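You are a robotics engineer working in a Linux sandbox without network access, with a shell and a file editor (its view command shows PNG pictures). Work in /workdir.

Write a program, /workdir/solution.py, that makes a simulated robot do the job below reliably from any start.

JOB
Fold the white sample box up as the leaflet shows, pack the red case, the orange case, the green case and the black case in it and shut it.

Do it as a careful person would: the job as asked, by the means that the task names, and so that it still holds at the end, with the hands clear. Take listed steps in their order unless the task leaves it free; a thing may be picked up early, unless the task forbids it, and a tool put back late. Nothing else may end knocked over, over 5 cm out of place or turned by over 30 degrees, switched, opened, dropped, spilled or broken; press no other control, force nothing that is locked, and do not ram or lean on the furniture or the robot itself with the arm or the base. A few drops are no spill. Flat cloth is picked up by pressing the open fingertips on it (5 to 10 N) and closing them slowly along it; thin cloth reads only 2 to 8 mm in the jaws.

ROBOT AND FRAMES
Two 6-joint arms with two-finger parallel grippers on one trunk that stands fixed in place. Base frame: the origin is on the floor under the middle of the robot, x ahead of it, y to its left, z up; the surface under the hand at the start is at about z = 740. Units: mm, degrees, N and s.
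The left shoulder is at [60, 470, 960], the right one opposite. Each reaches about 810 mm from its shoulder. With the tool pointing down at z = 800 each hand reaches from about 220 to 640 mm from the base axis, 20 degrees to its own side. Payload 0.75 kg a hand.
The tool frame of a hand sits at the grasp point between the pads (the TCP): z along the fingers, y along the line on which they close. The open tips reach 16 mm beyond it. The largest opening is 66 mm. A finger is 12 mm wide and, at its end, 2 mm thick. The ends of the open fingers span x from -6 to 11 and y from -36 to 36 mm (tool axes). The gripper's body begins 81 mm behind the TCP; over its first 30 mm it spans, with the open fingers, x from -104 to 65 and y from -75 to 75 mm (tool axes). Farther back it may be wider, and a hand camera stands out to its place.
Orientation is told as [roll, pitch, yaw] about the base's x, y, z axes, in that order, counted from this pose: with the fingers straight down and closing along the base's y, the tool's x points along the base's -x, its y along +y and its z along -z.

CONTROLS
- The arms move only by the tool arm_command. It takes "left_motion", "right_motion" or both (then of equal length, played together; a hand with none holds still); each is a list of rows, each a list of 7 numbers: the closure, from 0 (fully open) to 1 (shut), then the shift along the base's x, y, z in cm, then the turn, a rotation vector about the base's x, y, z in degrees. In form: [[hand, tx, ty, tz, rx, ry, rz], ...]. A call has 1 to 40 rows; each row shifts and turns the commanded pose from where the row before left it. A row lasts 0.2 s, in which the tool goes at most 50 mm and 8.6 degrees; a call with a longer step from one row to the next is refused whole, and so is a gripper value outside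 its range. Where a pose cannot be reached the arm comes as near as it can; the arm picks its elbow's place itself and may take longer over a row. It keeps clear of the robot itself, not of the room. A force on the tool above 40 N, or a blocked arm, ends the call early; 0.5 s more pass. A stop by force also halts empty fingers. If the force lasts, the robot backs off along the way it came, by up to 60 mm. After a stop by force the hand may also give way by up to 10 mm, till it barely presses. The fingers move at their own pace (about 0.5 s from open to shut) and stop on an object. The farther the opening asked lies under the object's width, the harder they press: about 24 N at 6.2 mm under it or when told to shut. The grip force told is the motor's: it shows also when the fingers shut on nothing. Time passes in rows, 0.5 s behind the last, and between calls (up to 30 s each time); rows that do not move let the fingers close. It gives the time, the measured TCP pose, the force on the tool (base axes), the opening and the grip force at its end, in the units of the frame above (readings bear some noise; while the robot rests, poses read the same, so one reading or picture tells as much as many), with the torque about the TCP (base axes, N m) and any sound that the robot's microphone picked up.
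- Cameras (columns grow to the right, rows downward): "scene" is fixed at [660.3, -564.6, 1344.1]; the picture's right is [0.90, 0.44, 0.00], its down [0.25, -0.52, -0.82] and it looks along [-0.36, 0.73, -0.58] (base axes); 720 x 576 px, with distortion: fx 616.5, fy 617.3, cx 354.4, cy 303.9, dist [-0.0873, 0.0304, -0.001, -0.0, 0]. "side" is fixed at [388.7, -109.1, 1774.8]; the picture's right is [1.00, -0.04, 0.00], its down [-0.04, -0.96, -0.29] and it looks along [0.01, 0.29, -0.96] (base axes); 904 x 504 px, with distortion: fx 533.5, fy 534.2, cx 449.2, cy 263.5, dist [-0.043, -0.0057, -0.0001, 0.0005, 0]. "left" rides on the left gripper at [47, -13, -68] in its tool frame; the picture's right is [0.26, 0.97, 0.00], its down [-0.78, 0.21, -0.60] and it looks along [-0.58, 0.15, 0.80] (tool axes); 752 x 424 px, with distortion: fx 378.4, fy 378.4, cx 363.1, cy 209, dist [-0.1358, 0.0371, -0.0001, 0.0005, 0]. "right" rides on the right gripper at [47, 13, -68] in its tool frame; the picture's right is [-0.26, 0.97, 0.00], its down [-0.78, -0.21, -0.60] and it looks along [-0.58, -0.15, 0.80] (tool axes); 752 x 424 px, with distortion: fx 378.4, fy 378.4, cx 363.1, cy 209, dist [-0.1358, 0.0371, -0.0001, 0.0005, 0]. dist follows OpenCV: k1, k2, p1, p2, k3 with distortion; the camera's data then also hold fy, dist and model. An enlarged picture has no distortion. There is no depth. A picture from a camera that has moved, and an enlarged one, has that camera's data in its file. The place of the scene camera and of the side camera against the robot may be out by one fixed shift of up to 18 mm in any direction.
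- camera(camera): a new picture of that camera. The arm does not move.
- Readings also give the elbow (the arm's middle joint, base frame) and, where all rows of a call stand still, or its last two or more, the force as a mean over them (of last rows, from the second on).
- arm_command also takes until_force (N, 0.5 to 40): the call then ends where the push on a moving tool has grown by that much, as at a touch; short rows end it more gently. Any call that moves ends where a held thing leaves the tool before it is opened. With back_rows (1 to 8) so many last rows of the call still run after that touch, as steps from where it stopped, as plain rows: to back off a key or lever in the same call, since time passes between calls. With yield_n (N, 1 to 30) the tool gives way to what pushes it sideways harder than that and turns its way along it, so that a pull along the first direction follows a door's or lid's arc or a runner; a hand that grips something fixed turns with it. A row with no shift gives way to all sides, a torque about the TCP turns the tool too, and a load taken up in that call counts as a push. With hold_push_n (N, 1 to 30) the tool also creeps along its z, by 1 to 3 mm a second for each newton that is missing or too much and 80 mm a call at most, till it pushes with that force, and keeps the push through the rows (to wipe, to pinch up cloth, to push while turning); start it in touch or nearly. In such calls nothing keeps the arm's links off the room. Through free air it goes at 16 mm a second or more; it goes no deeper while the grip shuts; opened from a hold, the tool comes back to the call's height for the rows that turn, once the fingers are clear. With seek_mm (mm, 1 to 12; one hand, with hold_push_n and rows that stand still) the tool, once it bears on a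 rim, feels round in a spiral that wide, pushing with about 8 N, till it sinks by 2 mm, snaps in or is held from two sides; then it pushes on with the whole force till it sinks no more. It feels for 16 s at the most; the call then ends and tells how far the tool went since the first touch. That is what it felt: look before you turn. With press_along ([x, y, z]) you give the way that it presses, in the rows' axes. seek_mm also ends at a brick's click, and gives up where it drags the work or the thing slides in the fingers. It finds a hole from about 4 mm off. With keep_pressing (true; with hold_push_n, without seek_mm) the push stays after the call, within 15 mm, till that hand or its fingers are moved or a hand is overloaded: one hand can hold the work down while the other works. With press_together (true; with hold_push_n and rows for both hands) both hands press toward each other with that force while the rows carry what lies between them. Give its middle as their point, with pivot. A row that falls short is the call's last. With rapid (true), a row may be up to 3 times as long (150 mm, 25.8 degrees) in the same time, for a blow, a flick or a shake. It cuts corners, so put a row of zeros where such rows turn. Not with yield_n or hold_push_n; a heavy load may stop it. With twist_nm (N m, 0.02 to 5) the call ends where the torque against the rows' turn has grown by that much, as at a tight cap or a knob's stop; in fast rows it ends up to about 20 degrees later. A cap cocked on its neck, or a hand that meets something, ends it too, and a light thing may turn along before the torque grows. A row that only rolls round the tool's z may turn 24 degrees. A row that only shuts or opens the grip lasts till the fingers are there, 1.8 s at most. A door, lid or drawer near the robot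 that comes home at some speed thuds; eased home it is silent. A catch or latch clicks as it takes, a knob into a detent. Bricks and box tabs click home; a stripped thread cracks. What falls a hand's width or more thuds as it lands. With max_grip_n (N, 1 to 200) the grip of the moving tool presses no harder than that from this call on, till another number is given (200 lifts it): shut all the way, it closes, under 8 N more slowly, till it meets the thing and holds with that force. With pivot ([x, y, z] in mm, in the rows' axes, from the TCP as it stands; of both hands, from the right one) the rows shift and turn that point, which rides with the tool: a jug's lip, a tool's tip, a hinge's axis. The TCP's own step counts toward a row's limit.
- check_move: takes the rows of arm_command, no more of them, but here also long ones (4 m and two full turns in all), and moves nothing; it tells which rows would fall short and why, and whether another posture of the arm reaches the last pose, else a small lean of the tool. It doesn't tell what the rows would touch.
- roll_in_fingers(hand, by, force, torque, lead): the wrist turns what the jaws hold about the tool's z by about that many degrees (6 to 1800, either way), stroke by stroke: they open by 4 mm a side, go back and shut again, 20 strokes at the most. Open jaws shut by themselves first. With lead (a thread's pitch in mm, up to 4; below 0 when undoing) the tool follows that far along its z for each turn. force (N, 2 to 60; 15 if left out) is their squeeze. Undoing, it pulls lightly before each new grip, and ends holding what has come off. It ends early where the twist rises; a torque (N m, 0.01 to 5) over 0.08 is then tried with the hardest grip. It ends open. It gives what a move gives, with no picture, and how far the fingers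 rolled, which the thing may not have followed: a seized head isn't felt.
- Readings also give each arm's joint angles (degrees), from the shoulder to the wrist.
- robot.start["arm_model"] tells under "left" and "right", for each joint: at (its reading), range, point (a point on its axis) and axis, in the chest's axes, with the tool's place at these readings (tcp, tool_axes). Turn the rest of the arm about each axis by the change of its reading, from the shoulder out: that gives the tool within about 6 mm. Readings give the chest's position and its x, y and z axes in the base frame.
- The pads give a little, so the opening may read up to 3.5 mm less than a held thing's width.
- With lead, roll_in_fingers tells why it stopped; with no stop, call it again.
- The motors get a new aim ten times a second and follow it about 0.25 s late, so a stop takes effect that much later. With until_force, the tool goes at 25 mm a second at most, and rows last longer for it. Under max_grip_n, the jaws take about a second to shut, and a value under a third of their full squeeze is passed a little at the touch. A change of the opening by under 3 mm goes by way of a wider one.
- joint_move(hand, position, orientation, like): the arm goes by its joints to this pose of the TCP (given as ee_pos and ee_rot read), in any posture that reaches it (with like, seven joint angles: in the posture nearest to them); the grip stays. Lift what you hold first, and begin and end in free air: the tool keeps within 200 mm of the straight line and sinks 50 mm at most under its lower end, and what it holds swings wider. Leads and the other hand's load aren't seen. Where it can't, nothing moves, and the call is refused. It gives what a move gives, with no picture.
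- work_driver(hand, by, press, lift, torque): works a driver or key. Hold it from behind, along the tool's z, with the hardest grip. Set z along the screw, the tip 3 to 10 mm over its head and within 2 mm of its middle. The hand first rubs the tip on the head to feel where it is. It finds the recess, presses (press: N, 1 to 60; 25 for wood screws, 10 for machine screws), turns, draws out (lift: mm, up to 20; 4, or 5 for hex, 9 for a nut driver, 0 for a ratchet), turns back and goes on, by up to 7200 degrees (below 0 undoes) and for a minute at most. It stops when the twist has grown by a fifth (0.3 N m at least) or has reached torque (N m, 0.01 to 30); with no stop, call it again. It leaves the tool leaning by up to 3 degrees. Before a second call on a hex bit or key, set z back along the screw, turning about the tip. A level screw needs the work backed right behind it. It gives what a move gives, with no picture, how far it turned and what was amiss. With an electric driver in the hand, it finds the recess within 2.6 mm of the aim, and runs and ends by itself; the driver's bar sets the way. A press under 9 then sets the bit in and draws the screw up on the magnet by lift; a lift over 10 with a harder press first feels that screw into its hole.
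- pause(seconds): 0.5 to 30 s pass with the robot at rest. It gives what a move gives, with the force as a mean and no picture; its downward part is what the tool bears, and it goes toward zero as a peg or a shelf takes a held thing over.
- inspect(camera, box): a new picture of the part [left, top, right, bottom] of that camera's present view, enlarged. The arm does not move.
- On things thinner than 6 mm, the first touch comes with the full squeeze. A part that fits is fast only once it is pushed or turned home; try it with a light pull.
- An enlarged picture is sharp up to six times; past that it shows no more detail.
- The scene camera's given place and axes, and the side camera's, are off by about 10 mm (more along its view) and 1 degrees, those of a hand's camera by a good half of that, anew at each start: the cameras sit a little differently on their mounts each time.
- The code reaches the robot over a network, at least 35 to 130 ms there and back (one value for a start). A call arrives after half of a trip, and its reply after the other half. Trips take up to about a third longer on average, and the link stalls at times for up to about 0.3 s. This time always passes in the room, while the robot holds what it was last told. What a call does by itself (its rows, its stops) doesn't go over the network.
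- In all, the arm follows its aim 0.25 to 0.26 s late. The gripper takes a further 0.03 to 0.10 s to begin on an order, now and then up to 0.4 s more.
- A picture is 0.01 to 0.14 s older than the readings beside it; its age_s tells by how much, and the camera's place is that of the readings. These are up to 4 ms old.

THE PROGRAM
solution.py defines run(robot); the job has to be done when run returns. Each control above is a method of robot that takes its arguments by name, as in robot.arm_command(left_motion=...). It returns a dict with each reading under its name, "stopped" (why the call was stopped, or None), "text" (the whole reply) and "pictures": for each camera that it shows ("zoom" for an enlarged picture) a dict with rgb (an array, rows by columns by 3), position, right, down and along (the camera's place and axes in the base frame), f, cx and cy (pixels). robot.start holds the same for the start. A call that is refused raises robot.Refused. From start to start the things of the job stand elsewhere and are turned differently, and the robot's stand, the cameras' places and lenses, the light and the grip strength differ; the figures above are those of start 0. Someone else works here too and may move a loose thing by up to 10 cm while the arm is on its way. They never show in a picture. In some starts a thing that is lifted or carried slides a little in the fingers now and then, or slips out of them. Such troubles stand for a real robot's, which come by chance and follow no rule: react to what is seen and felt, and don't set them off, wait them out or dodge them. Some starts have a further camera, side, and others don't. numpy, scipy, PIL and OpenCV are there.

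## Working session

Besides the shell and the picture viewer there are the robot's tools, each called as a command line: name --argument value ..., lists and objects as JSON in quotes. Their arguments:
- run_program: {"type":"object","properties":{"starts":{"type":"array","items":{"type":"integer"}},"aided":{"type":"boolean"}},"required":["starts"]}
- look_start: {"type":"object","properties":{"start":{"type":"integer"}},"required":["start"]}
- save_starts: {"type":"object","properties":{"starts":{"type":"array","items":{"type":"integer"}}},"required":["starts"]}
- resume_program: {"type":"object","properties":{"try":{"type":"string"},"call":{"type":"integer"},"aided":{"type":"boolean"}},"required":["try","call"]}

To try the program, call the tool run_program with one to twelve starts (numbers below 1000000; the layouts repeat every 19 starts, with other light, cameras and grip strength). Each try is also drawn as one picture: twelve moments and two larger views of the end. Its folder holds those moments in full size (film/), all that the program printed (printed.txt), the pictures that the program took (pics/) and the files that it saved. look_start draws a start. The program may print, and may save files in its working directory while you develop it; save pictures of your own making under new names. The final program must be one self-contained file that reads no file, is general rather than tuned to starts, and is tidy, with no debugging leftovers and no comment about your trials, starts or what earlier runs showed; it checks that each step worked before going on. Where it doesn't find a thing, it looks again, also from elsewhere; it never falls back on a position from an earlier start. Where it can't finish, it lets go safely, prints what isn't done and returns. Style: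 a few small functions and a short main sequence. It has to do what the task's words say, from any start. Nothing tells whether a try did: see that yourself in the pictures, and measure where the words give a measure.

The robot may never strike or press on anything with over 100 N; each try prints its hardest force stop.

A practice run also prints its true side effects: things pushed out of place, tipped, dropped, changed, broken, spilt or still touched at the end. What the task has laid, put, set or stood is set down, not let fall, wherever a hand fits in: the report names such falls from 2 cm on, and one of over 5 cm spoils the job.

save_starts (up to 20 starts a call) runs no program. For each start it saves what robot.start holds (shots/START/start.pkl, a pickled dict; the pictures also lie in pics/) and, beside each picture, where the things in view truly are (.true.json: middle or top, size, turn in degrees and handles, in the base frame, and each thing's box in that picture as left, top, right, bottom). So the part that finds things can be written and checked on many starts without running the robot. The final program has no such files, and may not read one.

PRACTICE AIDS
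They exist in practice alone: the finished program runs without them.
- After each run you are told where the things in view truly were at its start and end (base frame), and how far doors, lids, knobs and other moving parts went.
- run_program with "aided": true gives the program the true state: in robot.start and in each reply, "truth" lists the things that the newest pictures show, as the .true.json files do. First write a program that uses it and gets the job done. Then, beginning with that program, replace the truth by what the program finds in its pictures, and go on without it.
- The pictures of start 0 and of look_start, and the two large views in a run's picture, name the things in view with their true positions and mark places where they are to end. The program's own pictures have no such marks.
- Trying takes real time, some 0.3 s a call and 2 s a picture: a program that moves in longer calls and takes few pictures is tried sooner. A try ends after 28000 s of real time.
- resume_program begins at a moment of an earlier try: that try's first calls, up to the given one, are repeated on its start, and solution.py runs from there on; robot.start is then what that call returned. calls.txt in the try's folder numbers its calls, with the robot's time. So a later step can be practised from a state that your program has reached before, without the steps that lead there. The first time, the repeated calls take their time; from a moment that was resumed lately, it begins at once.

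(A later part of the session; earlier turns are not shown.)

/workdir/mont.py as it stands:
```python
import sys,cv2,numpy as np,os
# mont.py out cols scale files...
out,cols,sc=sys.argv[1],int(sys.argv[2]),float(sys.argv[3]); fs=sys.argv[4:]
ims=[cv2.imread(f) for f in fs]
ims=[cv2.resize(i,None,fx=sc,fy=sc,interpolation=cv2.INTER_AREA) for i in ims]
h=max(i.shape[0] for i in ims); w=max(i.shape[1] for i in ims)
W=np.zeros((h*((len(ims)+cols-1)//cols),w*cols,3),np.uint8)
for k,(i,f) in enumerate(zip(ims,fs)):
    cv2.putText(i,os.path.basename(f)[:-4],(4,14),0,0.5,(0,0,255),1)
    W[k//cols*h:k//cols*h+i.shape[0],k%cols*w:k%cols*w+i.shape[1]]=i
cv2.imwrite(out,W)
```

```bash
cd /workdir; for s in 10 15 12 25 57; do echo "=== $s"; python3 lg.py 064_start$s 'station.*[0-9]$' | cut -c1-2600; done
```

```text
=== 10

208/414 station [360. 180.] 29.999999999999996
208/414 bring [-17.8 -48.7 0. 0. 0. -6.1]; si.74 P=368,181,30; le.96; ri.80; ri.71; ri.71; ri.75; ri.70; calibrated 5 [-0.2 -0.6 0.1 1.9 -1.2 -3.4 0. 0.1 0.2 0.4 -1.2 1.8 3.1 -0.8 0.1 0.1 0.1]; pin tip [14.4 25.2 7.] err [14.4 -3.3 1.5] f [11. -6. 20.] w 9.0 0.1; roll None [np.float64(-1.0341580830074785e-12), np.float64(36.47107171257108), np.float64(-0.290441879889075)]; FAIL the front wall is out of reach; si.73 P=375,190,31; ri.00
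238/469 bring [-14.7 -9.1 0. 0. 0. -0.7]; si.68 fe+~76 fe-~72 P=367,185,31; le.83 fe+~76 fe-~72; pin tip [16.7 27. 6.5] err [16.7 -1.5 0.9] f [-1. -2. 26.] w 8.6 0.1; roll (-1, -35) [np.float64(-0.22715048832366957), np.float64(37.519263805886496), np.float64(-2.2851487541044966)]; ri.68 fe-~72 fe+~76 P=373,181,31; p70 tip [-30.4 -121.7 64.4] err [-2.4 5.4 6.8] f [-1. 1. -7.] w 16.1 0.1; snap p70; p110 tip [-30.2 -80.2 69.9] err [-2.2 3.6 -0.4] f [-10. -13. 5.] w 33.5 0.1; snap p110; p140 tip [-30.2 -57.1 58.7] err [-2.2 4. 1.6] f [-8. -13. 8.] w 47.5 0.1; snap p140; p160 tip [-31.2 -50. 49.3] err [-3.2 3.5 1.3] f [-10. -16. 6.] w 44.3 0.0; snap p160; p180 tip [-28.9 -47.7 41.9] err [-0.9 3.3 3.9] f [-9. -20. 6.] w 42.2 0.0; snap p180 s-=85; p200 tip [-27.4 -49.1 35.5] err [0.6 2.4 5.8] f [-6. -20. 6.] w 40.2 0.0; snap p200 s-=89; p220 tip [-26.7 -52.7 28.3] err [1.3 1. 5.5] f [-6. -21. 7.] w 33.7 0.7; snap p220 s-=92 fe-=58; p240 tip [-27.4 -55.3 23.6] err [0.6 2.1 5.8] f [-7. -22. 7.] w 24.5 0.1; snap p240 fe-=55; p260 tip [-30.2 -56.9 17.2] err [-2.2 5.2 2.1] f [-6. -18. 4.] w 14.6 0.0; snap p260 s-=85 fe-=50; p270 tip [-30.2 -60.6 16.7] err [-2.2 4.1 2.1] f [-8. -22. 5.] w 9.3 0.1; snap p270; p280 tip [-29.6 -60.6 17.2] err [-1.6 4.1 2.6] f [-1. 0. 4.] w 0.0 23.0; snap p280; p290 tip [-30.4 -61.7 5.3] err [-2.4 3. -5.3] f [6. 10. 12.] w 0.0 22.9; snap p290 s-=90 fe-=30; px0 tip [-35.5 -64.5 3.1] err [-7.5 0.7 -8.7] f [-6. -21. 11.] w 0.0 22.5; snap px0 s-=80 fe-=41; px1 tip [-34.2 -55.9 9.1] err [-6.2 10.2 -2.8] f [8. 24. 16.] w 0.0 22.6; snap px1 s-=87 fe-=26 rim=32; px2 tip [-36.8 -65.3 5.2] err [-8.8 0.2 -5.6] f [-6. -22. 21.] w 0.0 22.8; snap px2 fe-=19 rim=23; r tip [-46. -45. 102.] err [-4.4 6.2 8.5] f [-0. -2. -8.] w 56.4 0.0; snap r s-=80 fe-=42 rim=27
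305/534 ERR ~~~~~~~~^^^^^^^^^^^^^^^^^^^^^^^^^^^^^^^^^^^^^^^^^^^^^^^^^^^^^^^^^^^^^ File "solution.py", line 271, in run row = self.send(rows, **options) File "solution.py", line 246, in send raise Failed(f'the {self.side} arm was {stop}') <run_path>.Failed: force r1
=== 15

229/434 station [340. 200.] 160.0; ri.81; ri.66; ri.76; ri.69; ri.74; calibrated 5 [0.1 -0. 0.3 -3.2 -3.4 -1.4 -0. -0.1 -0.3 0. -2.4 4.4 3.8 -1.6 -0.2 0.3 0.2]; pin tip [1.4 29.6 5.1] err [1.4 1. -0.4] f [-8. -13. 22.] w 10.3 0.1; roll (1, 0) [np.float64(-3.1527367056797354e-12), np.float64(28.235376582946422), np.float64(-0.6743822192178817)]; le.64 P=356,213,158; p70 tip [-2.6 -122.2 57.1] err [-2.6 3.1 -0.5] f [10. 2. -9.] w 24.3 0.1; snap p70 F=27 rim=54 in=8; p110 tip [-4.5 -69.9 72.2] err [-4.5 5.5 2.2] f [14. -2. -7.] w 29.9 0.0; snap p110 F=10 rim=28; p140 tip [-5.3 -54.4 60.3] err [-5.3 5.1 5.3] f [4. -0. 5.] w 47.0 0.0; snap p140; p160 tip [-2.1 -48.4 45.6] err [-2.1 3.8 -0.1] f [13. -2. -6.] w 44.0 0.0; snap p160; p180 tip [-0.2 -45.3 33.8] err [-0.2 4.5 -1.7] f [12. -4. -7.] w 42.5 0.1; snap p180; p200 tip [0.7 -46.9 23.8] err [0.7 3.6 -3.2] f [12. -5. -6.] w 39.4 0.1; snap p200; p220 tip [-0.6 -49.7 18.4] err [-0.6 3.3 -1.6] f [-8. 6. 3.] w 33.8 0.1; snap p220; p240 tip [-0.7 -54.7 14.] err [-0.7 2.3 -0.9] f [-8. 5. 3.] w 25.3 0.0; snap p240; p260 tip [0.1 -60.9 11.5] err [0.1 1.1 -0.7] f [-5. 3. 3.] w 15.0 0.0; snap p260; p270 tip [1.9 -63.9 10.2] err [1.9 0.8 -1.6] f [-11. 7. 2.] w 8.5 0.0; snap p270; p280 tip [1.7 -63.8 10.3] err [1.7 0.9 -1.5] f [-10. 7. 2.] w 0.0 25.8; snap p280; p290 tip [5.5 -64. 1.6] err [5.4 0.7 -6.1] f [4. -3. 14.] w 0.0 25.2; snap p290; px0 tip [10.1 -65.9 1.8] err [10.1 -0.2 -7.2] f [-6. 5. 7.] w 0.0 25.4; snap px0; px1 tip [9.2 -66.1 1.5] err [9.2 -0.4 -7.5] f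 [2. 5. 21.] w 0.0 24.6; snap px1; px2 tip [9.8 -66. 1.5] err [9.7 -0.3 -6.5] f [-8. 4. 15.] w 0.0 24.7; snap px2; r tip [10.2 -76.3 88.9] err [5.3 4.1 -4.6] f [-2. 1. -9.] w 53.9 0.1; snap r F=6; si.71 fe+~95 rim~39 fe-~98 P=355,208,158; le.53 in~-5 fe+~95 rim~34 fe-~98; CHEAT ['front ear+', 'front ear-']; le.78 rim~37
306/519 bring [-17.1 -2. 0. 0. 0. 1.9]; si.83 rim~35 in~-5 P=336,208,160; le.86 rim~35 in~-5; pin tip [3.1 28.8 5.2] err [3.1 0.3 -0.3] f [-1. -1. 17.] w 10.7 0.1; roll (1, 0) [np.float64(5.962185116910042), np.float64(34.59860914432683), np.float64(-4.978827135728982)]; le.70 in~-6 rim~34; p70 tip [4. -124.1 51.1] err [4. 1.2 -5.9] f [11. 1. -9.] w 22.6 0.0; snap p70 F=30 rim=46 in=5; p110 tip [2.3 -78.2 64.2] err [2.3 -1.2 -5.] f [13. -0. -5.] w 31.8 0.0; snap p110 s+=74 s-=69 fe+=80 fe-=78 F=63 rim=56 in=8; p140 tip [-1.1 -58.9 57.6] err [-1.1 0.5 3.2] f [3. 1. 9.] w 47.6 0.8; snap p140 s-=73 fe+=89 fe-=91 F=78; p160 tip [-0.1 -57.4 43.2] err [-0.1 -5.6 -2.2] f [9. 1. -2.] w 44.6 1.5; snap p160 fe+=85 fe-=85 rim=28; p180 tip [1.3 -55.7 30.2] err [1.3 -5.9 -5.] f [12. 2. -4.] w 43.7 2.2; snap p180 F=73; p200 tip [-1.2 -55.3 23.4] err [-1.2 -4.8 -3.7] f [-6. 8. 1.] w 39.8 1.8; snap p200; p220 tip [-3.7 -57.5 18.8] err [-3.7 -4.4 -1.2] f [-6. 8. 2.] w 34.3 1.9; snap p220; p240 tip [-4.9 -61.7 15.6] err [-4.9 -4.7 0.7] f [-8. 10. 5.] w 25.4 1.9; snap p240 P=337,208,160; p260 tip [-2.5 -67.2 14.2] err [-2.5 -5.2 2.] f [-7. 9. 2.] w 15.5 1.7; snap p260 F=78 P=336,208,160; p270 tip [-2.6 -70.5 13.1] err [-2.6 -5.8 1.3] f [-9. 10. 2.] w 10.1 0.9; snap p270; p280 tip [-2.5 -68.1 13.5] err [-2.5 -3.4 1.7] f [-6. 5. 1.] w 2.1 31.7; snap p280 fe+=90 fe-=90 F=89 rim=15 in=-3; p290 tip [-2.9 -67.9 13.3] err [-2.9 -3.2 5.6] f [2. -2. 31.] w 1.8 31.9; snap p290; px0 tip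 [-2.2 -66.9 13.3] err [-2.2 -1.2 4.3] f [-0. 0. 16.] w 2.4 31.7; snap px0 fe+=112 fe-=108 F=95 rim=19; px1 tip [-2.8 -69.5 12.9] err [-2.8 -3.8 3.9] f [9. 2. 33.] w 2.4 32.4; snap px1 fe+=87 fe-=87 F=82 rim=12; px2 tip [-2.1 -67.4 12.9] err [-2.1 -1.7 4.9] f [-1. 1. 19.] w 1.9 32.0; snap px2 fe+=97 fe-=97 F=92 rim=15; r tip [2.3 -79.2 89.6] err [2.3 -3.6 -3.9] f [-1. 1. -9.] w 56.1 0.1; snap r fe+=74 fe-=73 F=51 rim=29 in=1; si.66 rim~39 F~44 fe-~98 fe+~91 s+~91 P=335,203,160; le.58 in~-6 rim~34 fe-~98 fe+~91 s+~91; CHEAT ['front ear-', 'front ear+', 'side+']; le.77 in~-6 rim~34; pin tip [3.1 28.9 4.9] err [3.1 0.3 -0.6] f [-6. -14. 18.] w 10.4 0.0; roll (1, 0) [np.float64(50.30893915953905), np.float64(33.84641960857857), np.float64(-5.971445289723697)]; le.67 in~-5 rim~34; p70 tip [2. -129.5 53.5] err [2. -2.7 -6.5] f [14. 0. -6.] w 28.8 0.0; snap p70; p110 tip [2.6 -78.5 63.2] err [2.6 -3.2 -6.3] f [13. -1. -5.] w 30.4 0.1; snap p110 fe+=85 fe-=85 F=78 rim=34; p140 tip [0.6 -60.5 55.4] err [0.6 -1.1 1.1] f [3. 1. 8.] w 47.4 0.5; snap p140 fe+=98 fe-=98 F=87 rim=48 in=7 P=335,204,160; p160 tip [0.8 
490/689 ERR ~~~~~~~~^^^^^^^^^^^^^^^^^^^^^^^^^^^^^^^^^^^^^^^^^^^^^ File "solution.py", line 271, in run row = self.send(rows, **options) File "solution.py", line 246, in send raise Failed(f'the {self.side} arm was {stop}') <run_path>.Failed: force r3
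=== 12

181/372 station [340. 180.] 29.999999999999996
181/372 bring [-29.2 -77.9 0. 0. 0. -51.6]; le.80 s+=82 P=340,190,29; ri.81; ri.70; ri.69; ri.74; ri.72; calibrated 5 [0. -0.2 -0.2 -1.8 1.7 -2.2 0. 0. 0.2 0.3 -2.3 0.9 3.2 1.6 -0.4 0. -0.4]; pin tip [-9.5 9.8 16.7] err [-9.5 -18.7 11.2] f [3. -1. 4.] w 12.4 0.0; roll None [np.float64(6.229439290056733e-14), np.float64(30.85851217278321), np.float64(-1.2912349295949364)]; FAIL the front wall is out of reach; ri.64 fe-~78 rim~35 fe+~87; CHEAT ['front ear+']; ri.75 fe-~80 rim~35; pin tip [-10.6 6. 20.3] err [-10.6 -22.5 14.7] f [-0. -0. 5.] w 11.5 0.1; roll None [np.float64(0.40826323704703427), np.float64(34.586663528440425), np.float64(-5.331416614901093)]; FAIL the front wall is out of reach; ri.63 fe-~76 rim~35 fe+~87; CHEAT ['front ear+']; ri.75 fe-~76 rim~35; pin tip [-9.6 5.8 21.9] err [-9.6 -22.7 16.4] f [0. 3. 4.] w 11.6 0.1; roll None [np.float64(0.13314537151684247), np.float64(35.029024474692044), np.float64(-5.3663524669159575)]; FAIL the front wall is out of reach; ri.66 fe-~76 rim~35 fe+~85; CHEAT ['front ear+']; ri.75 fe-~77 in~-5 rim~35; pin tip [-8.7 4.9 22.8] err [-8.7 -23.6 17.3] f [-2. 3. 6.] w 12.2 0.1; roll None [np.float64(0.4449963439465974), np.float64(34.59307098489017), np.float64(-5.409419708824091)]; FAIL the front wall is out of reach; ri.65 fe-~76 rim~35 fe+~86; CHEAT ['front ear+']; ri.77 fe-~75 in~-5 rim~34
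256/511 ERR File "solution.py", line 1292, in fold_tray lock_front(world, arm) ~~~~~~~~~~^^^^^^^^^^^^ File "solution.py", line 1283, in lock_front raise Failed('the front wall does not lock') <run_path>.Failed: the front wall does not lock
=== 25

332/605 station [360. 140.] 0.0
332/605 bring [-26.6 -91.4 0. 0. 0. 3.8]; sc.81 P=354,133,0; le.84; sc.79 s+=80 P=344,129,4; le.98; FAIL force r2; sc.79 s-=76 P=355,133,8; le.75; ri.83; ri.65; ri.74; ri.79; ri.75; calibrated 5 [0. 0.2 -0.5 -1.2 -1.5 3.2 0. -0.1 0.2 0.4 1. 1. -3.6 -3.3 0.1 -0.5 0.]; pin tip [-4.6 25.8 5.4] err [-4.6 -2.7 -0.1] f [9. -4. 11.] w 10.5 0.0; roll (1, 35) [np.float64(9.260622815586202e-14), np.float64(20.27799037869294), np.float64(-0.8127212738642549)]; ri.63 P=354,133,8; p70 tip [-27.3 -126.2 62.3] err [0.7 -4.7 -2.6] f [-0. -2. -7.] w 21.2 0.0; snap p70 F=29 rim=44 in=9 P=355,135,8; p110 tip [-26.5 -71.4 75.4] err [1.5 -1.8 1.7] f [-3. -12. 7.] w 26.8 0.1; snap p110 s+=72 s-=65 fe+=83 fe-=82 F=72; p140 tip [-23.7 -61.7 69.8] err [4.3 -0.5 12.6] f [-3. -17. 16.] w 47.4 0.6; snap p140 rim=29 in=2; p160 tip [-20.9 -57.5 64.4] err [7.1 -3.8 16.3] f [-3. -15. 12.] w 44.6 0.1; snap p160 fe+=86 fe-=85 F=80 P=355,135,9; p180 tip [-20.7 -57.2 63.9] err [7.3 -6.2 25.7] f [-3. -15. 12.] w 42.5 0.1; snap p180 rim=26; p200 tip [-20.4 -56.8 63.4] err [7.6 -5.3 33.6] f [0. -8. 10.] w 39.3 0.0; snap p200 fe-=88 F=83; p220 tip [-19.9 -58. 59.8] err [8.1 -4.3 36.9] f [1. -5. 6.] w 34.0 1.0; snap p220 F=87 rim=17 in=-1; p240 tip [-19.6 -58.6 59.] err [8.4 -1.2 41.2] f [-0. -5. 8.] w 22.6 4.2; snap p240 fe+=94 fe-=93 F=92 rim=6 in=-9; !! stopped in row 4 (right hand): the held thing left the tool; the commanded pose is now the measured one; p260 tip [-16.7 -56.4 54.2] err [11.3 5.8 39.2] f [-5. -17. 14.] w 14.5 1.1; snap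 p260 fe+=112 fe-=105 F=96 in=-4 P=356,136,9; p270 tip [-16.9 -61.5 46.6] err [11.1 3.2 32.] f [-2. -14. 12.] w 9.4 2.2; snap p270 fe+=99 fe-=97 F=93 rim=-3; p280 tip [-16.6 -61.9 45.1] err [11.4 2.8 30.5] f [-3. -9. 10.] w 2.4 28.0; snap p280 fe+=109 fe-=104 F=96 rim=-19 P=356,137,9; p290 tip [-16.6 -61.9 45.1] err [11.4 2.8 34.5] f [-2. -8. 10.] w 2.4 28.1; snap p290; px0 tip [-16.6 -61.8 45.1] err [11.4 3.4 33.3] f [-1. -7. 11.] w 2.4 27.9; snap px0 s+=69; px1 tip [-15. -67.7 45.7] err [13. -1.6 33.8] f [2. 5. 11.] w 2.3 27.5; snap px1 fe+=88 fe-=88 F=87 rim=-27 P=357,139,9; px2 tip [-15.2 -71.8 45.] err [12.8 -6.3 34.1] f [1. -11. 14.] w 2.3 27.8; snap px2 fe-=85 F=80 rim=-17 P=357,140,9; r tip [44.8 -78.8 188.1] err [23.6 -7. 45.9] f [-5. -12. 9.] w 56.6 0.0; snap r fe+=85 rim=6 in=2 P=361,152,10; sc.35 rim~40 fe+~84 F~2 fe-~80 s+~86 s-~92 fe+=73 fe-=69 F=53 rim=2 P=359,179,8; si.20 in~52 rim~57 fe+~84 F~74 fe-~84 s+~108 s-~80; ri.00 rim~90 fe+~84; sc.39 rim~89 fe+~84; si.72 in~-5 rim~35 fe+~92; ri.00 in~-5 rim~35 fe+~92; CHEAT ['rim', 'front ear+']; ri.0
442/751 bring [-4.9 -34.3 0. 0. 0. -8.]; si.56 in~-7 F~40 fe-~90 s-~78 s+=84 fe+=82 P=356,155,-5; le.52 in~-7 F~40 fe-~90 s-~78; CHEAT ['front', 'front ear-', 'side-']; le.85; pin tip [8.5 29.7 4.9] err [8.5 1.1 -0.7] f [4. -4. 13.] w 9.5 0.0; roll None [np.float64(51.24462148000628), np.float64(4.195085375671656), np.float64(-2.1449820427278894)]; FAIL the front wall is out of reach; si.74 s-~77 fe-~89 P=369,157,-4; ri.00 s-~77 fe-~89; CHEAT ['side-', 'front ear-']; ri.73 in~-9 rim~33 F~37 F=50
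468/791 bring [-16.7 -17.2 0. 0. 0. 4.8]; si.80 in~-12 rim~29 F~40 P=367,145,-4; le.83 in~-13 rim~29 F~40; CHEAT ['rim', 'front']; le.83 in~-7; pin tip [8.5 29.5 5.4] err [8.5 1. -0.1] f [12. -7. 10.] w 9.9 0.0; roll None [np.float64(51.41649653565538), np.float64(3.8597011903430145), np.float64(-6.827983338450096)]; FAIL the front wall is out of reach; si.70 s-~79 fe-~89 P=375,147,-4; ri.00 s-~79 fe-~89; CHEAT ['side-', 'front ear-']; ri.74 in~-9 rim~32 F~36
493/827 bring [-24.6 -6.8 0. 0. 0. 4.2]; si.81 in~-12 rim~29 F~39 fe-=66 P=368,148,-4; le.81 in~-13 rim~29 F~40; CHEAT ['rim', 'front']; le.83 in~-7; pin tip [7.6 28.5 5.] err [7.6 -0.1 -0.5] f [12. -6. 11.] w 9.3 0.0; roll None [np.float64(50.89187590085527), np.float64(3.580619514967111), np.float64(-7.258572754026254)]; FAIL the front wall is out of reach; si.68 s-~79 fe-~90 P=374,149,-4; ri.00 s-~79 fe-~90; CHEAT ['side-', 'front ear-']; ri.73 in~-8 rim~34 F~34
517/860 ERR File "solution.py", line 1292, in fold_tray lock_front(world, arm) ~~~~~~~~~~^^^^^^^^^^^^ File "solution.py", line 1283, in lock_front raise Failed('the front wall does not lock') <run_path>.Failed: the front wall does not lock
=== 57

240/452 station [400. 160.] 29.999999999999996
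240/452 bring [27.3 -135.1 0. 0. 0. -3.6]; sc.75 P=398,164,30; le.91; ri.80; ri.75; ri.74; ri.75; ri.66; calibrated 5 [-0.2 0.3 -0.3 1.1 0.1 -4.5 -0. 0. 0.5 0. 0.3 -1.6 -3.9 -8.6 0.4 0.3 -0.6]; pin tip [2.8 26. 4.8] err [2.8 -2.5 -0.7] f [7. -5. 15.] w 10.0 0.1; roll (-1, -35) [np.float64(4.821040480249672e-14), np.float64(35.38740635776816), np.float64(-0.5056032751656208)]; ri.72; p70 tip [-27.6 -127.4 53.4] err [0.4 -0.1 -4.3] f [0. 1. -8.] w 17.2 0.1; snap p70 F=15 rim=60 in=6 P=397,164,30; p110 tip [-24.7 -87.8 70.9] err [3.3 -4.2 0.4] f [-8. -15. 9.] w 33.0 0.6; snap p110 s-=79 rim=76 in=9; p140 tip [-23.3 -61.3 62.5] err [4.7 -0.1 5.2] f [-3. -7. 8.] w 47.2 0.0; snap p140 fe+=71 fe-=73 rim=109; p160 tip [-23. -57.4 53.4] err [5. -3.7 5.3] f [-7. -13. 8.] w 44.1 0.1; snap p160 fe+=84 fe-=85 F=10 rim=120; p180 tip [-24.5 -53.3 42.6] err [3.5 -2.3 4.5] f [-8. -17. 6.] w 42.5 0.1; snap p180 fe+=89 fe-=89 F=7 rim=133; p200 tip [-25.3 -52.7 33.4] err [2.7 -1.2 3.7] f [-8. -17. 7.] w 39.2 0.1; snap p200 fe+=93 fe-=93 rim=141; p220 tip [-25.5 -53.7 26.7] err [2.5 -0. 3.9] f [-7. -17. 7.] w 33.3 0.1; snap p220 fe+=96 fe-=96 F=4 rim=147 P=397,165,30; p240 tip [-25.6 -56.6 23.1] err [2.4 0.8 5.3] f [-7. -18. 7.] w 24.7 0.0; snap p240 rim=150; p260 tip [-25.7 -60.1 20.1] err [2.3 2. 5.] f [-9. -20. 8.] w 14.3 0.5; snap p260 rim=153; p270 tip [-26.2 -60.3 21.4] err [1.8 4.4 6.8] f [-9. -19. 8.] w 9.9 4.7; snap p270 s+=81; p280 tip [-25.6 -60.5 21.8] err [2.4 4.2 7.2] f [-6. -10. 7.] w 1.7 32.7; snap p280 fe+=67 fe-=92 rim=90 P=397,164,30; p290 tip [-24.3 -70.1 10.2] err [3.7 -5.4 -0.4] f [11. 15. 13.] w 1.6 33.0; snap p290 s-=92 fe-=82 P=396,163,29; r tip [-30.9 -71.8 90.4] err [-3.6 -1.2 -3.1] f [-1. -0. -8.] w 55.8 0.0; snap r s-=83 fe-=61 rim=72 in=-2 P=395,163,29; sc.73 fe-~93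 in~19 rim~54 P=400,164,29; ri.72 fe-~93 in~19 rim~56; CHEAT ['front ear-', 'inner', 'rim']; ri.79; pin tip [3.4 26.3 4.6] err [3.4 -2.2 -0.9] f [12. -5. 11.] w 9.7 0.1; roll (-1, -35) [np.float64(5.368806028737318), np.float64(72.24994950582789), np.float64(-1.8195492439166543)]; ri.68 P=398,165,29; p70 tip [-27. -138.1 39.1] err [1.1 -3.2 -0.3] f [-1. -2. -5.] w 2.9 0.0; snap p70 P=397,165,29; p110 tip [-28. -107.8 53.6] err [0. -1.5 -2.2] f [-6. -9. 8.] w 34.3 0.0; snap p110 F=7 rim=90 in=1; p140 tip [-25.9 -80. 52.2] err [2.1 -3.1 -2.2] f [-5. -10. 7.] w 47.9 0.4; snap p140 rim=104; p160 tip [-26.9 -60.1 45.8] err [1.1 -5.4 -2.2] f [-9. -16. 8.] w 44.2 0.6; snap p160 fe+=89 fe-=89 F=11 rim=132 in=4 P=397,166,29; p180 tip [-27.7 -55.2 36.7] err [0.3 -4.1 -1.3] f [-10. -19. 6.] w 42
429/659 bring [-20.4 -12.1 0. 0. 0. -1.1]; sc.71 s+=84 P=398,162,31; le.68; pin tip [12.8 27.1 4.5] err [12.8 -1.5 -1.] f [13. -10. 14.] w 9.0 0.1; roll (-1, -30) [np.float64(3.769998068863644), np.float64(75.92990258880597), np.float64(-0.9149520365021107)]; ri.56 P=396,164,31; p70 tip [-23.2 -133.8 40.2] err [0.8 -0.6 1.3] f [-2. -5. -4.] w 2.6 0.0; snap p70 P=395,164,31; p110 tip [-27. -102.3 52.2] err [-3. 2. -3.3] f [-9. -10. 3.] w 24.6 0.1; snap p110 F=8 rim=93 in=1; p140 tip [-22.3 -81.8 52.] err [1.7 -1.7 -0.8] f [-10. -14. 6.] w 47.5 0.2; snap p140 rim=100 P=394,164,31; p160 tip [-21.5 -62.7 46.5] err [2.6 -4.8 -1.1] f [-9. -17. 4.] w 44.3 0.4; snap p160 fe+=86 fe-=86 F=12 rim=127 P=394,165,31; p180 tip [-22.2 -55.4 38.4] err [1.8 -4.6 0.6] f [-10. -21. 5.] w 42.1 0.4; snap p180 fe+=90 fe-=90 F=9 rim=138 in=4; p200 tip [-22.7 -53.9 31.2] err [1.3 -2.5 1.8] f [-8. -18. 4.] w 39.5 0.0; snap p200 fe+=94 fe-=94 F=6 rim=145; p220 tip [-22.7 -54.7 26.] err [1.3 -1.1 3.6] f [-10. -21. 6.]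 w 33.4 0.0; snap p220 rim=149; p240 tip [-22.7 -57.3 20.4] err [1.3 0. 3.] f [-12. -21. 5.] w 24.7 0.0; snap p240 fe+=99 fe-=98 rim=153; p260 tip [-22.5 -61. 18.5] err [1.5 1.1 3.9] f [-10. -22. 6.] w 14.1 0.2; snap p260 F=1; p270 tip [-23.3 -61.1 19.8] err [0.7 3.6 5.6] f [-8. -16. 6.] w 10.2 5.7; snap p270 s-=80 fe+=96; p280 tip [-22.8 -62.7 20.1] err [1.2 2. 5.9] f [-10. -20. 8.] w 0.0 31.2; snap p280 fe+=67 fe-=89 F=5 rim=93 P=393,165,31; p290 tip [-19. -70.6 10.4] err [5. -6. 0.2] f [11. 15. 11.] w 0.0 30.7; snap p290 s-=91 fe-=81; r tip [-20.2 -80.6 87.9] err [-1.9 -3.3 -5.6] f [-0. -1. -9.] w 56.1 0.0; snap r s-=83 fe-=61 rim=75 in=-2; sc.68 fe-~92 in~20 rim~55 P=406,170,33; ri.68 fe-~92 in~20 rim~57; CHEAT ['front ear-', 'inner', 'rim']; ri.77
494/722 ERR File "solution.py", line 1292, in fold_tray lock_front(world, arm) ~~~~~~~~~~^^^^^^^^^^^^ File "solution.py", line 1283, in lock_front raise Failed('the front wall does not lock') <run_path>.Failed: the front wall does not lock
```

```bash
cd /workdir; cat src/d_see.py
```

```text
# ---------------------------------------------------------------- seeing
SURE = .55                                  # share of the box's edges that a picture must confirm


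def camera_pose(picture):
    return frame(np.array([picture['right'], picture['down'], picture['along']]).T, picture['position'])


def project(picture, camera, points):
    p = (np.asarray(points) - camera[:3, 3]) @ camera[:3, :3]
    depth = np.maximum(p[..., 2], 1e-3)
    x, y = p[..., 0] / depth, p[..., 1] / depth
    k1, k2, p1, p2, k3 = picture.get('dist', np.zeros(5))
    r = np.minimum(x * x + y * y, 3)
    scale = 1 + r * (k1 + r * (k2 + r * k3))
    u = x * scale + 2 * p1 * x * y + p2 * (r + 2 * x * x)
    v = y * scale + 2 * p2 * x * y + p1 * (r + 2 * y * y)
    return np.stack([picture['f'] * u + picture['cx'], picture.get('fy', picture['f']) * v + picture['cy']], -1)


def sample(image, pixels):
    pixels = np.clip(pixels, -9, 9999).astype('f4')
    return cv2.remap(image, pixels[..., 0], pixels[..., 1], cv2.INTER_LINEAR, borderMode=cv2.BORDER_REPLICATE)


def disc(size):
    return cv2.getStructuringElement(cv2.MORPH_ELLIPSE, (size, size))


class View:
    """A picture prepared for finding the card's edges."""

    def __init__(self, name, picture):
        self.name, self.picture = name, picture
        rgb = picture['rgb'].astype('f4')
        blue = cv2.GaussianBlur(rgb[..., 2], (0, 0), .8)
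        top = np.percentile(blue, 97)
        self.white = blue / top
        self.bright = cv2.GaussianBlur(rgb.max(2), (0, 0), .8) / top
        dark = cv2.morphologyEx((self.bright < .36).astype('u1'), cv2.MORPH_OPEN, disc(13))
        self.robot = cv2.dilate(dark, disc(9))

    def normals(self, camera, points, along, outward):
        """Pixels of edge points, the edges' normals there, and pixels moved along them per mm in x, y, z."""
        pixels = project(self.picture, camera, points)
        slopes = np.stack([project(self.picture, camera, points + e * .1) - pixels for e in np.eye(3)], 2) * 10
        tangent = unit(np.einsum('nij,nj->ni', slopes, along))
        normal = np.c_[tangent[:, 1], -tangent[:, 0]]
        normal *= np.sign(np.einsum('ni,nij,nj->n', normal, slopes, outward))[:, None]
        return pixels, normal, np.einsum('ni,nij->nj', normal, slopes)

    def inside(self, pixels):
        return ((pixels > 3) & (pixels < np.array(self.white.shape[::-1]) - 4)).all(-1)

    def clear(self, pixels):
        """Which pixels lie in the picture and off the robot."""
        rows = pixels if pixels.ndim == 3 else np.r_[pixels, [[0, 0]]][None]
        return self.inside(pixels) & (sample(self.robot, rows) == 0).ravel()[:pixels[..., 0].size].reshape(pixels.shape[:-1])

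    def steps(self, pixels, normal, reach, fingers=False):
        """Distance along each normal to the likeliest step from light to dark, and its height (0 for none)."""
        span = np.arange(-np.ceil(reach.max()) - 2, np.ceil(reach.max()) + 2.1, .5)
        line = pixels[:, None] + normal[:, None] * span[:, None]
        value = sample(np.minimum(self.bright, .6) if fingers else self.white, line)
        drop, span, rows = value[:, :-4] - value[:, 4:], span[2:-2], np.arange(len(pixels))
        drop = drop * (self.inside(line) if fingers else self.clear(line))[:, 2:-2]
        nearness = np.where(abs(span) <= reach[:, None], 1 - .5 * (span / reach[:, None]) ** 2, 0)
        best = np.clip(np.argmax((np.minimum(drop, .22) + .05 * drop) * nearness, 1), 2, len(span) - 3)
        for _ in range(3):
            uphill = np.sign(drop[rows, best + 1] - drop[rows, best - 1]).astype(int)
            best = np.clip(best + uphill * (drop[rows, best + uphill] > drop[rows, best]), 2, len(span) - 3)
        a, b, c = (drop[rows, best + k] for k in (-1, 0, 1))
        offset = span[best] + .25 * np.clip((a - c) / (a - 2 * b + c - 1e-9), -2, 2)
        return offset, b * ((b > .07) & (a > 0) & (c > 0) & (abs(offset) < reach + 1))


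def level_grid(centre, reach, height, step):
    """Points on a level plane round a centre; rows run along x and columns along y."""
    span = np.arange(-reach, reach + step / 2, step)
    return np.stack(np.meshgrid(centre[0] + span, centre[1] + span, [height], indexing='ij'), -1)[:, :, 0]


def slot(name):
    """Where a crease's angle sits in the state."""
    return 5 + NAMES.index(name)


def carried(owners, creases):
    """Which of these panels turn with any of the creases."""
    return CARRIED_BY[owners][:, [NAMES.index(name) - 1 for name in creases]].any(1)


class World:
    """Joint estimate of the box's pose, its crease angles and the errors of arms and cameras."""
    POSE, ANGLES = slice(0, 6), slice(6, 20)
    ERRORS = {'left': slice(20, 37), 'right': slice(37, 54), 'scene': slice(54, 60), 'side': slice(60, 66)}

    def __init__(self, robot):
        self.robot = robot
        self.state = np.zeros(66)
        fixed = [12, 12, 20, 1, 1, 1]
        self.cov = np.diag(np.r_[np.zeros(20), ARM_SIGMA, ARM_SIGMA, fixed, fixed] ** 2)
        self.arms = {side: Arm(robot, side, self.state[self.ERRORS[side]]) for side in ('left', 'right')}
        self.misses = {name: 0 for name in ('scene', 'side') if name in robot.start['pictures']}
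        self.calibrated, self.cases, self.table, self.station = [], {}, None, None

    def other(self, arm):
        return self.arms['right' if arm.side == 'left' else 'left']

    def box(self, state=None):
        s = self.state if state is None else state
        return frame(turn(Z * s[5]), s[:3])

    def frames(self, state=None):
        s = self.state if state is None else state
        return panel_frames(self.box(s), s[self.ANGLES])

    def corners(self):
        return np.concatenate([apply(pose, np.c_[outline, np.zeros(len(outline))])
                               for pose, (*_, outline) in zip(self.frames(), PANELS.values())])

    def angle(self, name):
        return self.state[slot(name)]

    def expect(self, name, angle, sigma):
        k = slot(name)
        self.state[k], self.cov[k], self.cov[:, k] = angle, 0, 0
        self.cov[k, k] = sigma ** 2

    def doubt(self, sigma, *names):
        for name in names:
            self.expect(name, self.angle(name), sigma)

    def loosen(self, shift, spin):
        """Allow for the box having slid on the table."""
        self.cov[[0, 1, 5], [0, 1, 5]] += np.array([shift, shift, spin]) ** 2
        k = 6 + np.flatnonzero(CARRIED_BY[1:] @ (abs(self.state[self.ANGLES]) > 3))
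        self.cov[k, k] += 1.2 ** 2

    def place(self, x, y, yaw):
        self.state[self.POSE] = x, y, TABLE + HALF, 0, 0, yaw

    def view(self, name, points=None, margin=0.):
        """A new picture; from a fixed camera, an enlarged one of the place round these points."""
        if name in self.arms:
            k = np.arange(66)[self.ERRORS[name]][:11]
            self.cov[k, k] += np.r_[.03, .03, .03, .08, .08, .08, 0, 0, .3, .3, .3] ** 2
        elif points is not None:
            whole = self.robot.start['pictures'][name]
            size = np.array(whole['rgb'].shape[1::-1])
            around = np.concatenate([points + margin * way for way in (X, -X, Y, -Y)])
            pixels = np.clip(project(whole, self.camera(name, whole), around), 0, size)
            half = size * np.clip(np.ptp(pixels, axis=0) / size / 2, .09, .5).max()
            middle = np.clip((pixels.min(0) + pixels.max(0)) / 2, half, size - half)
            part = [int(round(v)) for v in np.r_[middle - half, middle + half]]
            return View(name, self.robot.inspect(camera=name, box=part)['pictures']['zoom'])
        return View(name, self.robot.camera(camera=name)['pictures'][name])

    def camera(self, name, picture, state=None):
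        errors = (self.state if state is None else state)[self.ERRORS[name]]
        if name not in self.arms:
            return camera_pose(picture) @ frame(turn(errors[3:]), errors[:3])
        arm = self.arms[name]
        q = solve_joints(arm.shoulder, camera_pose(picture) @ np.linalg.inv(arm.mount))
        return arm.true_tool(q, errors) @ arm.true_mount(errors)

    def pixels(self, view, points):
        return project(view.picture, self.camera(view.name, view.picture), points)

    def pose_slopes(self, pose_of, part):
        """How a pose shifts and turns with each number of one part of the state."""
        pose, slopes = pose_of(self.state), np.zeros((6, 66))
        for k in range(66)[part]:
            slopes[:, k] = gap(pose, pose_of(self.state + .05 * (np.arange(66) == k))) / .05
        return slopes

    @staticmethod
    def rigid_rows(slope, points, centre):
        return np.c_[slope, np.radians(np.cross(points - centre, slope))]

    def card_rows(self, view, state, camera, slopes):
        """Pixels and normals of the visible card edges, and how they move with the state."""
        frames = self.frames(state)
        owners, points, along, outward = box_edges(frames, camera)
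        pixels, normal, slope = view.normals(camera, points, along, outward)
        rows = -self.rigid_rows(slope, points, camera[:3, 3]) @ slopes
        rows[:, self.POSE] = self.rigid_rows(slope, points, state[:3])
        for k, panel in enumerate(NAMES[1:]):
            point, axis = crease(panel)
            moment = np.radians(np.cross(points - apply(frames[k + 1], point), slope))
            rows[:, 6 + k] = moment @ frames[k + 1][:3, :3] @ axis * CARRIED_BY[owners, k]
        keep = view.clear(pixels)
        return pixels[keep], normal[keep], rows[keep], owners[keep]

    def finger_rows(self, view, state, mount, slopes):
        points, along, inward = finger_edges(self.arms[view.name].width)
        pixels, normal, slope = view.normals(mount, points, along, inward)
        rows, keep = -self.rigid_rows(slope, points, mount[:3, 3]) @ slopes, view.inside(pixels)
        return pixels[keep], normal[keep], rows[keep], np.zeros(keep.sum(), int)

    def fit(self, view, state, widest, skip=(), fingers=False):
        """Pull the estimate onto the edges in a picture; gives state, covariance, and hit and panel per edge point."""
        def camera(s):
            return self.arms[view.name].true_mount(s[part]) if fingers else self.camera(view.name, view.picture, s)

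        part = self.ERRORS[view.name]
        slopes = self.pose_slopes(camera, part)
        for limit in [r for r in (45, 45, 30, 30, 20, 20, 14, 10, 7, 5, 3, 3) if r <= widest]:
            edges = (self.finger_rows if fingers else self.card_rows)(view, state, camera(state), slopes)
            pixels, normal, rows, owners = (values[~carried(edges[3], skip)] for values in edges)
            if len(pixels) < 12:
                return self.state.copy(), self.cov, np.zeros(0, bool), np.zeros(0, int)
            reach = np.minimum(3 + 2.5 * np.sqrt(np.einsum('ij,ij->i', rows @ self.cov, rows)), limit)
            offset, height = view.steps(pixels, normal, reach, fingers)
            target, miss = offset + rows @ (state - self.state), offset * .5
            for _ in range(4):
                weight = (height > 0) / (1 + (miss / (reach / 4)) ** 2) / (1 + reach / 3) ** 2
                cov = np.linalg.solve(np.eye(66) + self.cov @ ((rows.T * weight) @ rows), self.cov)
                change = cov @ (rows.T @ (weight * target))
                miss = target - rows @ change
            state = self.state + change
        return state, (cov + cov.T) / 2, (height > 0) & (abs(miss) < 1.3), owners

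    def search(self, view, shift, spin, skip):
        """The few poses of the box, this near to the present one, whose edges best match the picture."""
        camera, step = self.camera(view.name, view.picture), 3 if shift < 60 else 5
        owners, points, _, outward = box_edges(self.frames(), camera)
        chosen, eye, count = np.flatnonzero(~carried(owners, skip))[::step - 1], camera[:3, 3], int(shift / step)
        grid = level_grid(self.state, shift + 350, TABLE + 3, step)
        pixels = self.pixels(view, grid)
        white = np.where(view.clear(pixels), sample(view.white, pixels), np.float32('nan'))
        windows, found = np.lib.stride_tricks.sliding_window_view(white, (2 * count + 1,) * 2), []
        for yaw in np.arange(-spin, spin + 1, 2.5):
            sides = []
            for probe in (-step - .5, step + .5):
                rays = apply(about(self.state[:3], Z * yaw), points[chosen] + outward[chosen] * probe) - eye
                cells = (eye + rays * (TABLE + 3 - eye[2]) / rays[:, 2:] - grid[0, 0])[:, :2] / step - count
                sides.append(windows[tuple(np.clip(cells.round(), 0, len(windows) - 1).astype(int).T)])
            score = np.nansum(np.clip(sides[0] - sides[1], 0, .25) - .08, 0)
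            found.append((score.max(), yaw, *(np.array(divmod(score.argmax(), len(score))) - count) * step))
        peaks = sorted(f for k, f in enumerate(found) if f == max(found[max(k - 2, 0):k + 3]))[-3:]
        return [self.state + np.r_[x, y, 0, 0, 0, yaw, np.zeros(60)]
                for score, yaw, x, y in peaks if score >= min(peaks[-1][0], .7 * peaks[-1][0])]

    def likeliest(self, view, state, guesses):
        """The two guesses at some crease angles whose edges show best in the picture."""
        camera, scores = self.camera(view.name, view.picture, state), []
        for guess in guesses:
            owners, *edges = box_edges(self.frames(self.guessed(state, guess)), camera)
            pixels, normal, _ = view.normals(camera, *edges)
            keep = carried(owners, guess) & view.clear(pixels)
            heights = view.steps(pixels[keep], normal[keep], np.full(keep.sum(), 2.5))[1] if keep.any() else 0
            scores.append(np.sum(np.minimum(heights, .25) - .06))
        peaks = [k for k in np.argsort(scores) if scores[k] == max(scores[max(k - 2, 0):k + 3])]
        return [guesses[k] for k in peaks[-2:]]

    @staticmethod
    def guessed(state, guess):
        out = state.copy()
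        out[[slot(name) for name in guess]] = list(guess.values())
        return out

    def look(self, view, guesses=({},), shift=0, spin=0, widest=14):
        """Update the estimate from a picture, seeking the box this far round its place and trying guesses at some
        crease angles. Tells whether its edges were found."""
        before, fits, loose = (self.state.copy(), self.cov.copy()), [], guesses[0]
        if shift:
            self.loosen(shift / 2, spin / 2)
        starts = self.search(view, shift, spin, loose) if shift else [before[0]]
        if loose:
            poses = [self.fit(view, start, widest, loose) for start in starts]
            starts = [max(poses, key=lambda fit: fit[2].sum() - .5 * len(fit[2]))[0]]
        for guess in self.likeliest(view, starts[0], guesses) if loose else guesses:
            for panel, angle in guess.items():
                self.expect(panel, angle, 5)
            for start in starts:
                state, cov, hits, owners = self.fit(view, self.guessed(start, guess), widest)
                own = hits[carried(owners, loose)] if loose else hits
                share = min(hits.sum() / max(len(hits), 40 + shift), own.sum() / max(len(own), 24) + .15)
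                fits.append((hits.sum() - .5 * len(hits) + 30 * (share > SURE), share, state, cov))
        _, share, state, cov = max(fits, key=lambda fit: fit[0])
        DEBUG(self, view, state, share)  #D
        self.state[:], self.cov = (state, cov) if share > SURE else before
        return share > SURE

    def aim(self, arm, point, distance=250., spin=0., lean=(0, 0)):
        """Point a hand's camera at a point, leaning the hand outward as far as its reach needs."""
        outward, poses = turn(Z * heading(point - arm.shoulder)), []
        for far in np.arange(0, 1.5, .25):
            pose = hand_pose(Z * 0, outward @ [lean[0] + far * .7, lean[1], -1], outward @ turn(Z * spin / (1 + far)) @ Y)
            poses.append(arm.viewing(pose, point, distance + 60 * far))
        arm.swing(max(poses, key=lambda pose: min(arm.slack(pose), 2)), OPEN)

    def calibrate(self, arm):
        """Learn where a hand and its camera truly are by looking at the box from several sides."""
        views, good = [(270, 0, (0, 0)), (220, 50, (.1, .5)), (220, -50, (.1, -.5)), (200, 0, (-.2, 0)), (200, 90, (.6, 0))], 0
        for distance, spin, lean in views:
            self.aim(arm, apply(self.box(), (0, -10, 0)), distance, spin, lean)
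            view = self.view(arm.side)
            if not good:
                state, cov, hits, _ = self.fit(view, self.state.copy(), 45, fingers=True)
                if hits.sum() > .45 * max(len(hits), 30):
                    self.state[:], self.cov = state, cov
            good += good and self.look(view, widest=45) or self.look(view, shift=57, spin=12, widest=45) or \
                self.look(view, shift=140, spin=30, widest=45)
        log('calibrated', good, arm.errors)  #D
        if good < 3:
            raise Failed(f'the {arm.side} camera did not find the box')
        self.calibrated.append(arm)

    def track(self, arm, guesses=({},), shift=27, spin=12):
        """Find the box anew after touching it: with a fixed camera if one sees it, and then with the hand's."""
        middle = np.r_[np.mean([PANELS[name][1] for name in guesses[0]] or [(0, 0)], 0) * .8, 15]
        for patience, turned in ((2, 0), (9, 40), (9, -40)):
            for name in sorted(self.misses, key=self.misses.get):
                if self.misses[name] < patience:
                    if self.look(self.view(name, self.corners(), shift), guesses, shift, spin):
                        self.misses[name] = 0
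                        self.look(self.view(arm.side), widest=20)
                        return
                    self.misses[name] += 1
            self.aim(arm, apply(self.box(), middle), 225 + shift, turned)
            if self.look(self.view(arm.side), guesses, shift, spin, 20):
                return
            shift, spin = 130, 45
        raise Failed('the box was lost from sight')


# ---------------------------------------------------------------- the table and the cases
CASE, LABEL = (46., 17.), (34., 22.)        # a case's width and height, and its label's sides
COLOURS = {'red': (.67, .28, .23), 'orange': (.93, .57, .25), 'green': (.34, .62, .45), 'black': (.25, .22, .21)}
WORKSPACE = np.array([450., 0., TABLE])


def tint(paint):
    """Hue and brightness of a paint, given as a share of the label's white."""
    return np.r_[(paint - paint.mean()) / (np.linalg.norm(paint - paint.mean()) + .1), paint.max()]


def cases_in(world, view, centre=WORKSPACE, reach=560, top=TABLE + CASE[1]):
    """The cases in a picture, found by their white labels: colour -> pose on the table."""
    grid, found = level_grid(centre, reach, top, 1.), []
    pixels = world.pixels(view, grid)
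    rgb = sample(view.picture['rgb'], pixels).astype('f4') * view.inside(pixels)[..., None]
    pale = cv2.morphologyEx(rgb.min(2), cv2.MORPH_CLOSE, disc(3))
    for level in np.linspace(.4, .85, 10) * pale.max():
        for outline in cv2.findContours((pale > level).astype('u1'), cv2.RETR_LIST, cv2.CHAIN_APPROX_SIMPLE)[0]:
            (column, row), sides, angle = cv2.minAreaRect(outline)
            misfit = np.hypot(max(sides) - LABEL[0], min(sides) - LABEL[1])
            if misfit > 7 or cv2.contourArea(cv2.convexHull(outline)) < .82 * np.prod(sides):
                continue
            pose = frame(turn(Z * (90 * (sides[0] > sides[1]) - angle)), grid[0, 0] * [1, 1, 0] + [row, column, TABLE])
            ring, label = (apply(pose, [(x, y * s, 0) for x in np.linspace(-14, 14, 8) for s in (-1, 1)]) for y in (17, 8))
            ring, label = (sample(rgb, (points - grid[0, 0])[None, :, 1::-1])[0] for points in (ring, label))
            white = np.percentile(label, 70, axis=0) + 1
            paint = np.median(ring, 0) / white
            misfit += 25 * (ring / white).std(0).mean() + 20 * max(paint.min() - .45, 0)
            if misfit < 8 and paint.min() < .65:
                found.append((misfit, pose, paint))
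    found.sort(key=lambda case: case[0])
    found = [case for k, case in enumerate(found) if all(np.linalg.norm((case[1] - other[1])[:3, 3]) > 30 for other in found[:k])]
    PAINTS(found)  #D
    unlike = np.array([[np.linalg.norm(tint(paint) - tint(np.array(usual))) for *_, paint in found] for usual in COLOURS.values()])
    return {list(COLOURS)[i]: found[k][1] for i, k in zip(*linear_sum_assignment(np.minimum(unlike, .3))) if unlike[i, k] < .3}
```

```bash
cd /workdir; ls runs/064_start25/dbg | grep -E '_[yz]' | head -40 | tr '\n' ' '; echo; python3 mont.py v/m.png 4 0.5 $(ls runs/064_start25/dbg/*_z* | head -12); python3 mont.py v/m2.png 4 0.5 $(ls runs/064_start57/dbg/*_z* | head -12)
```

```text
379_zp70.jpg 380_yp70.jpg 382_zp110.jpg 383_yp110.jpg 385_zp140.jpg 386_yp140.jpg 388_zp160.jpg 389_yp160.jpg 391_zp180.jpg 392_yp180.jpg 394_zp200.jpg 395_yp200.jpg 397_zp220.jpg 398_yp220.jpg 400_zp240.jpg 401_yp240.jpg 404_zp260.jpg 405_yp260.jpg 407_zp270.jpg 408_yp270.jpg 410_zp280.jpg 411_yp280.jpg 413_zp290.jpg 414_yp290.jpg 416_zpx0.jpg 417_ypx0.jpg 419_zpx1.jpg 420_ypx1.jpg 422_zpx2.jpg 423_ypx2.jpg 427_zr.jpg 428_yr.jpg 
```

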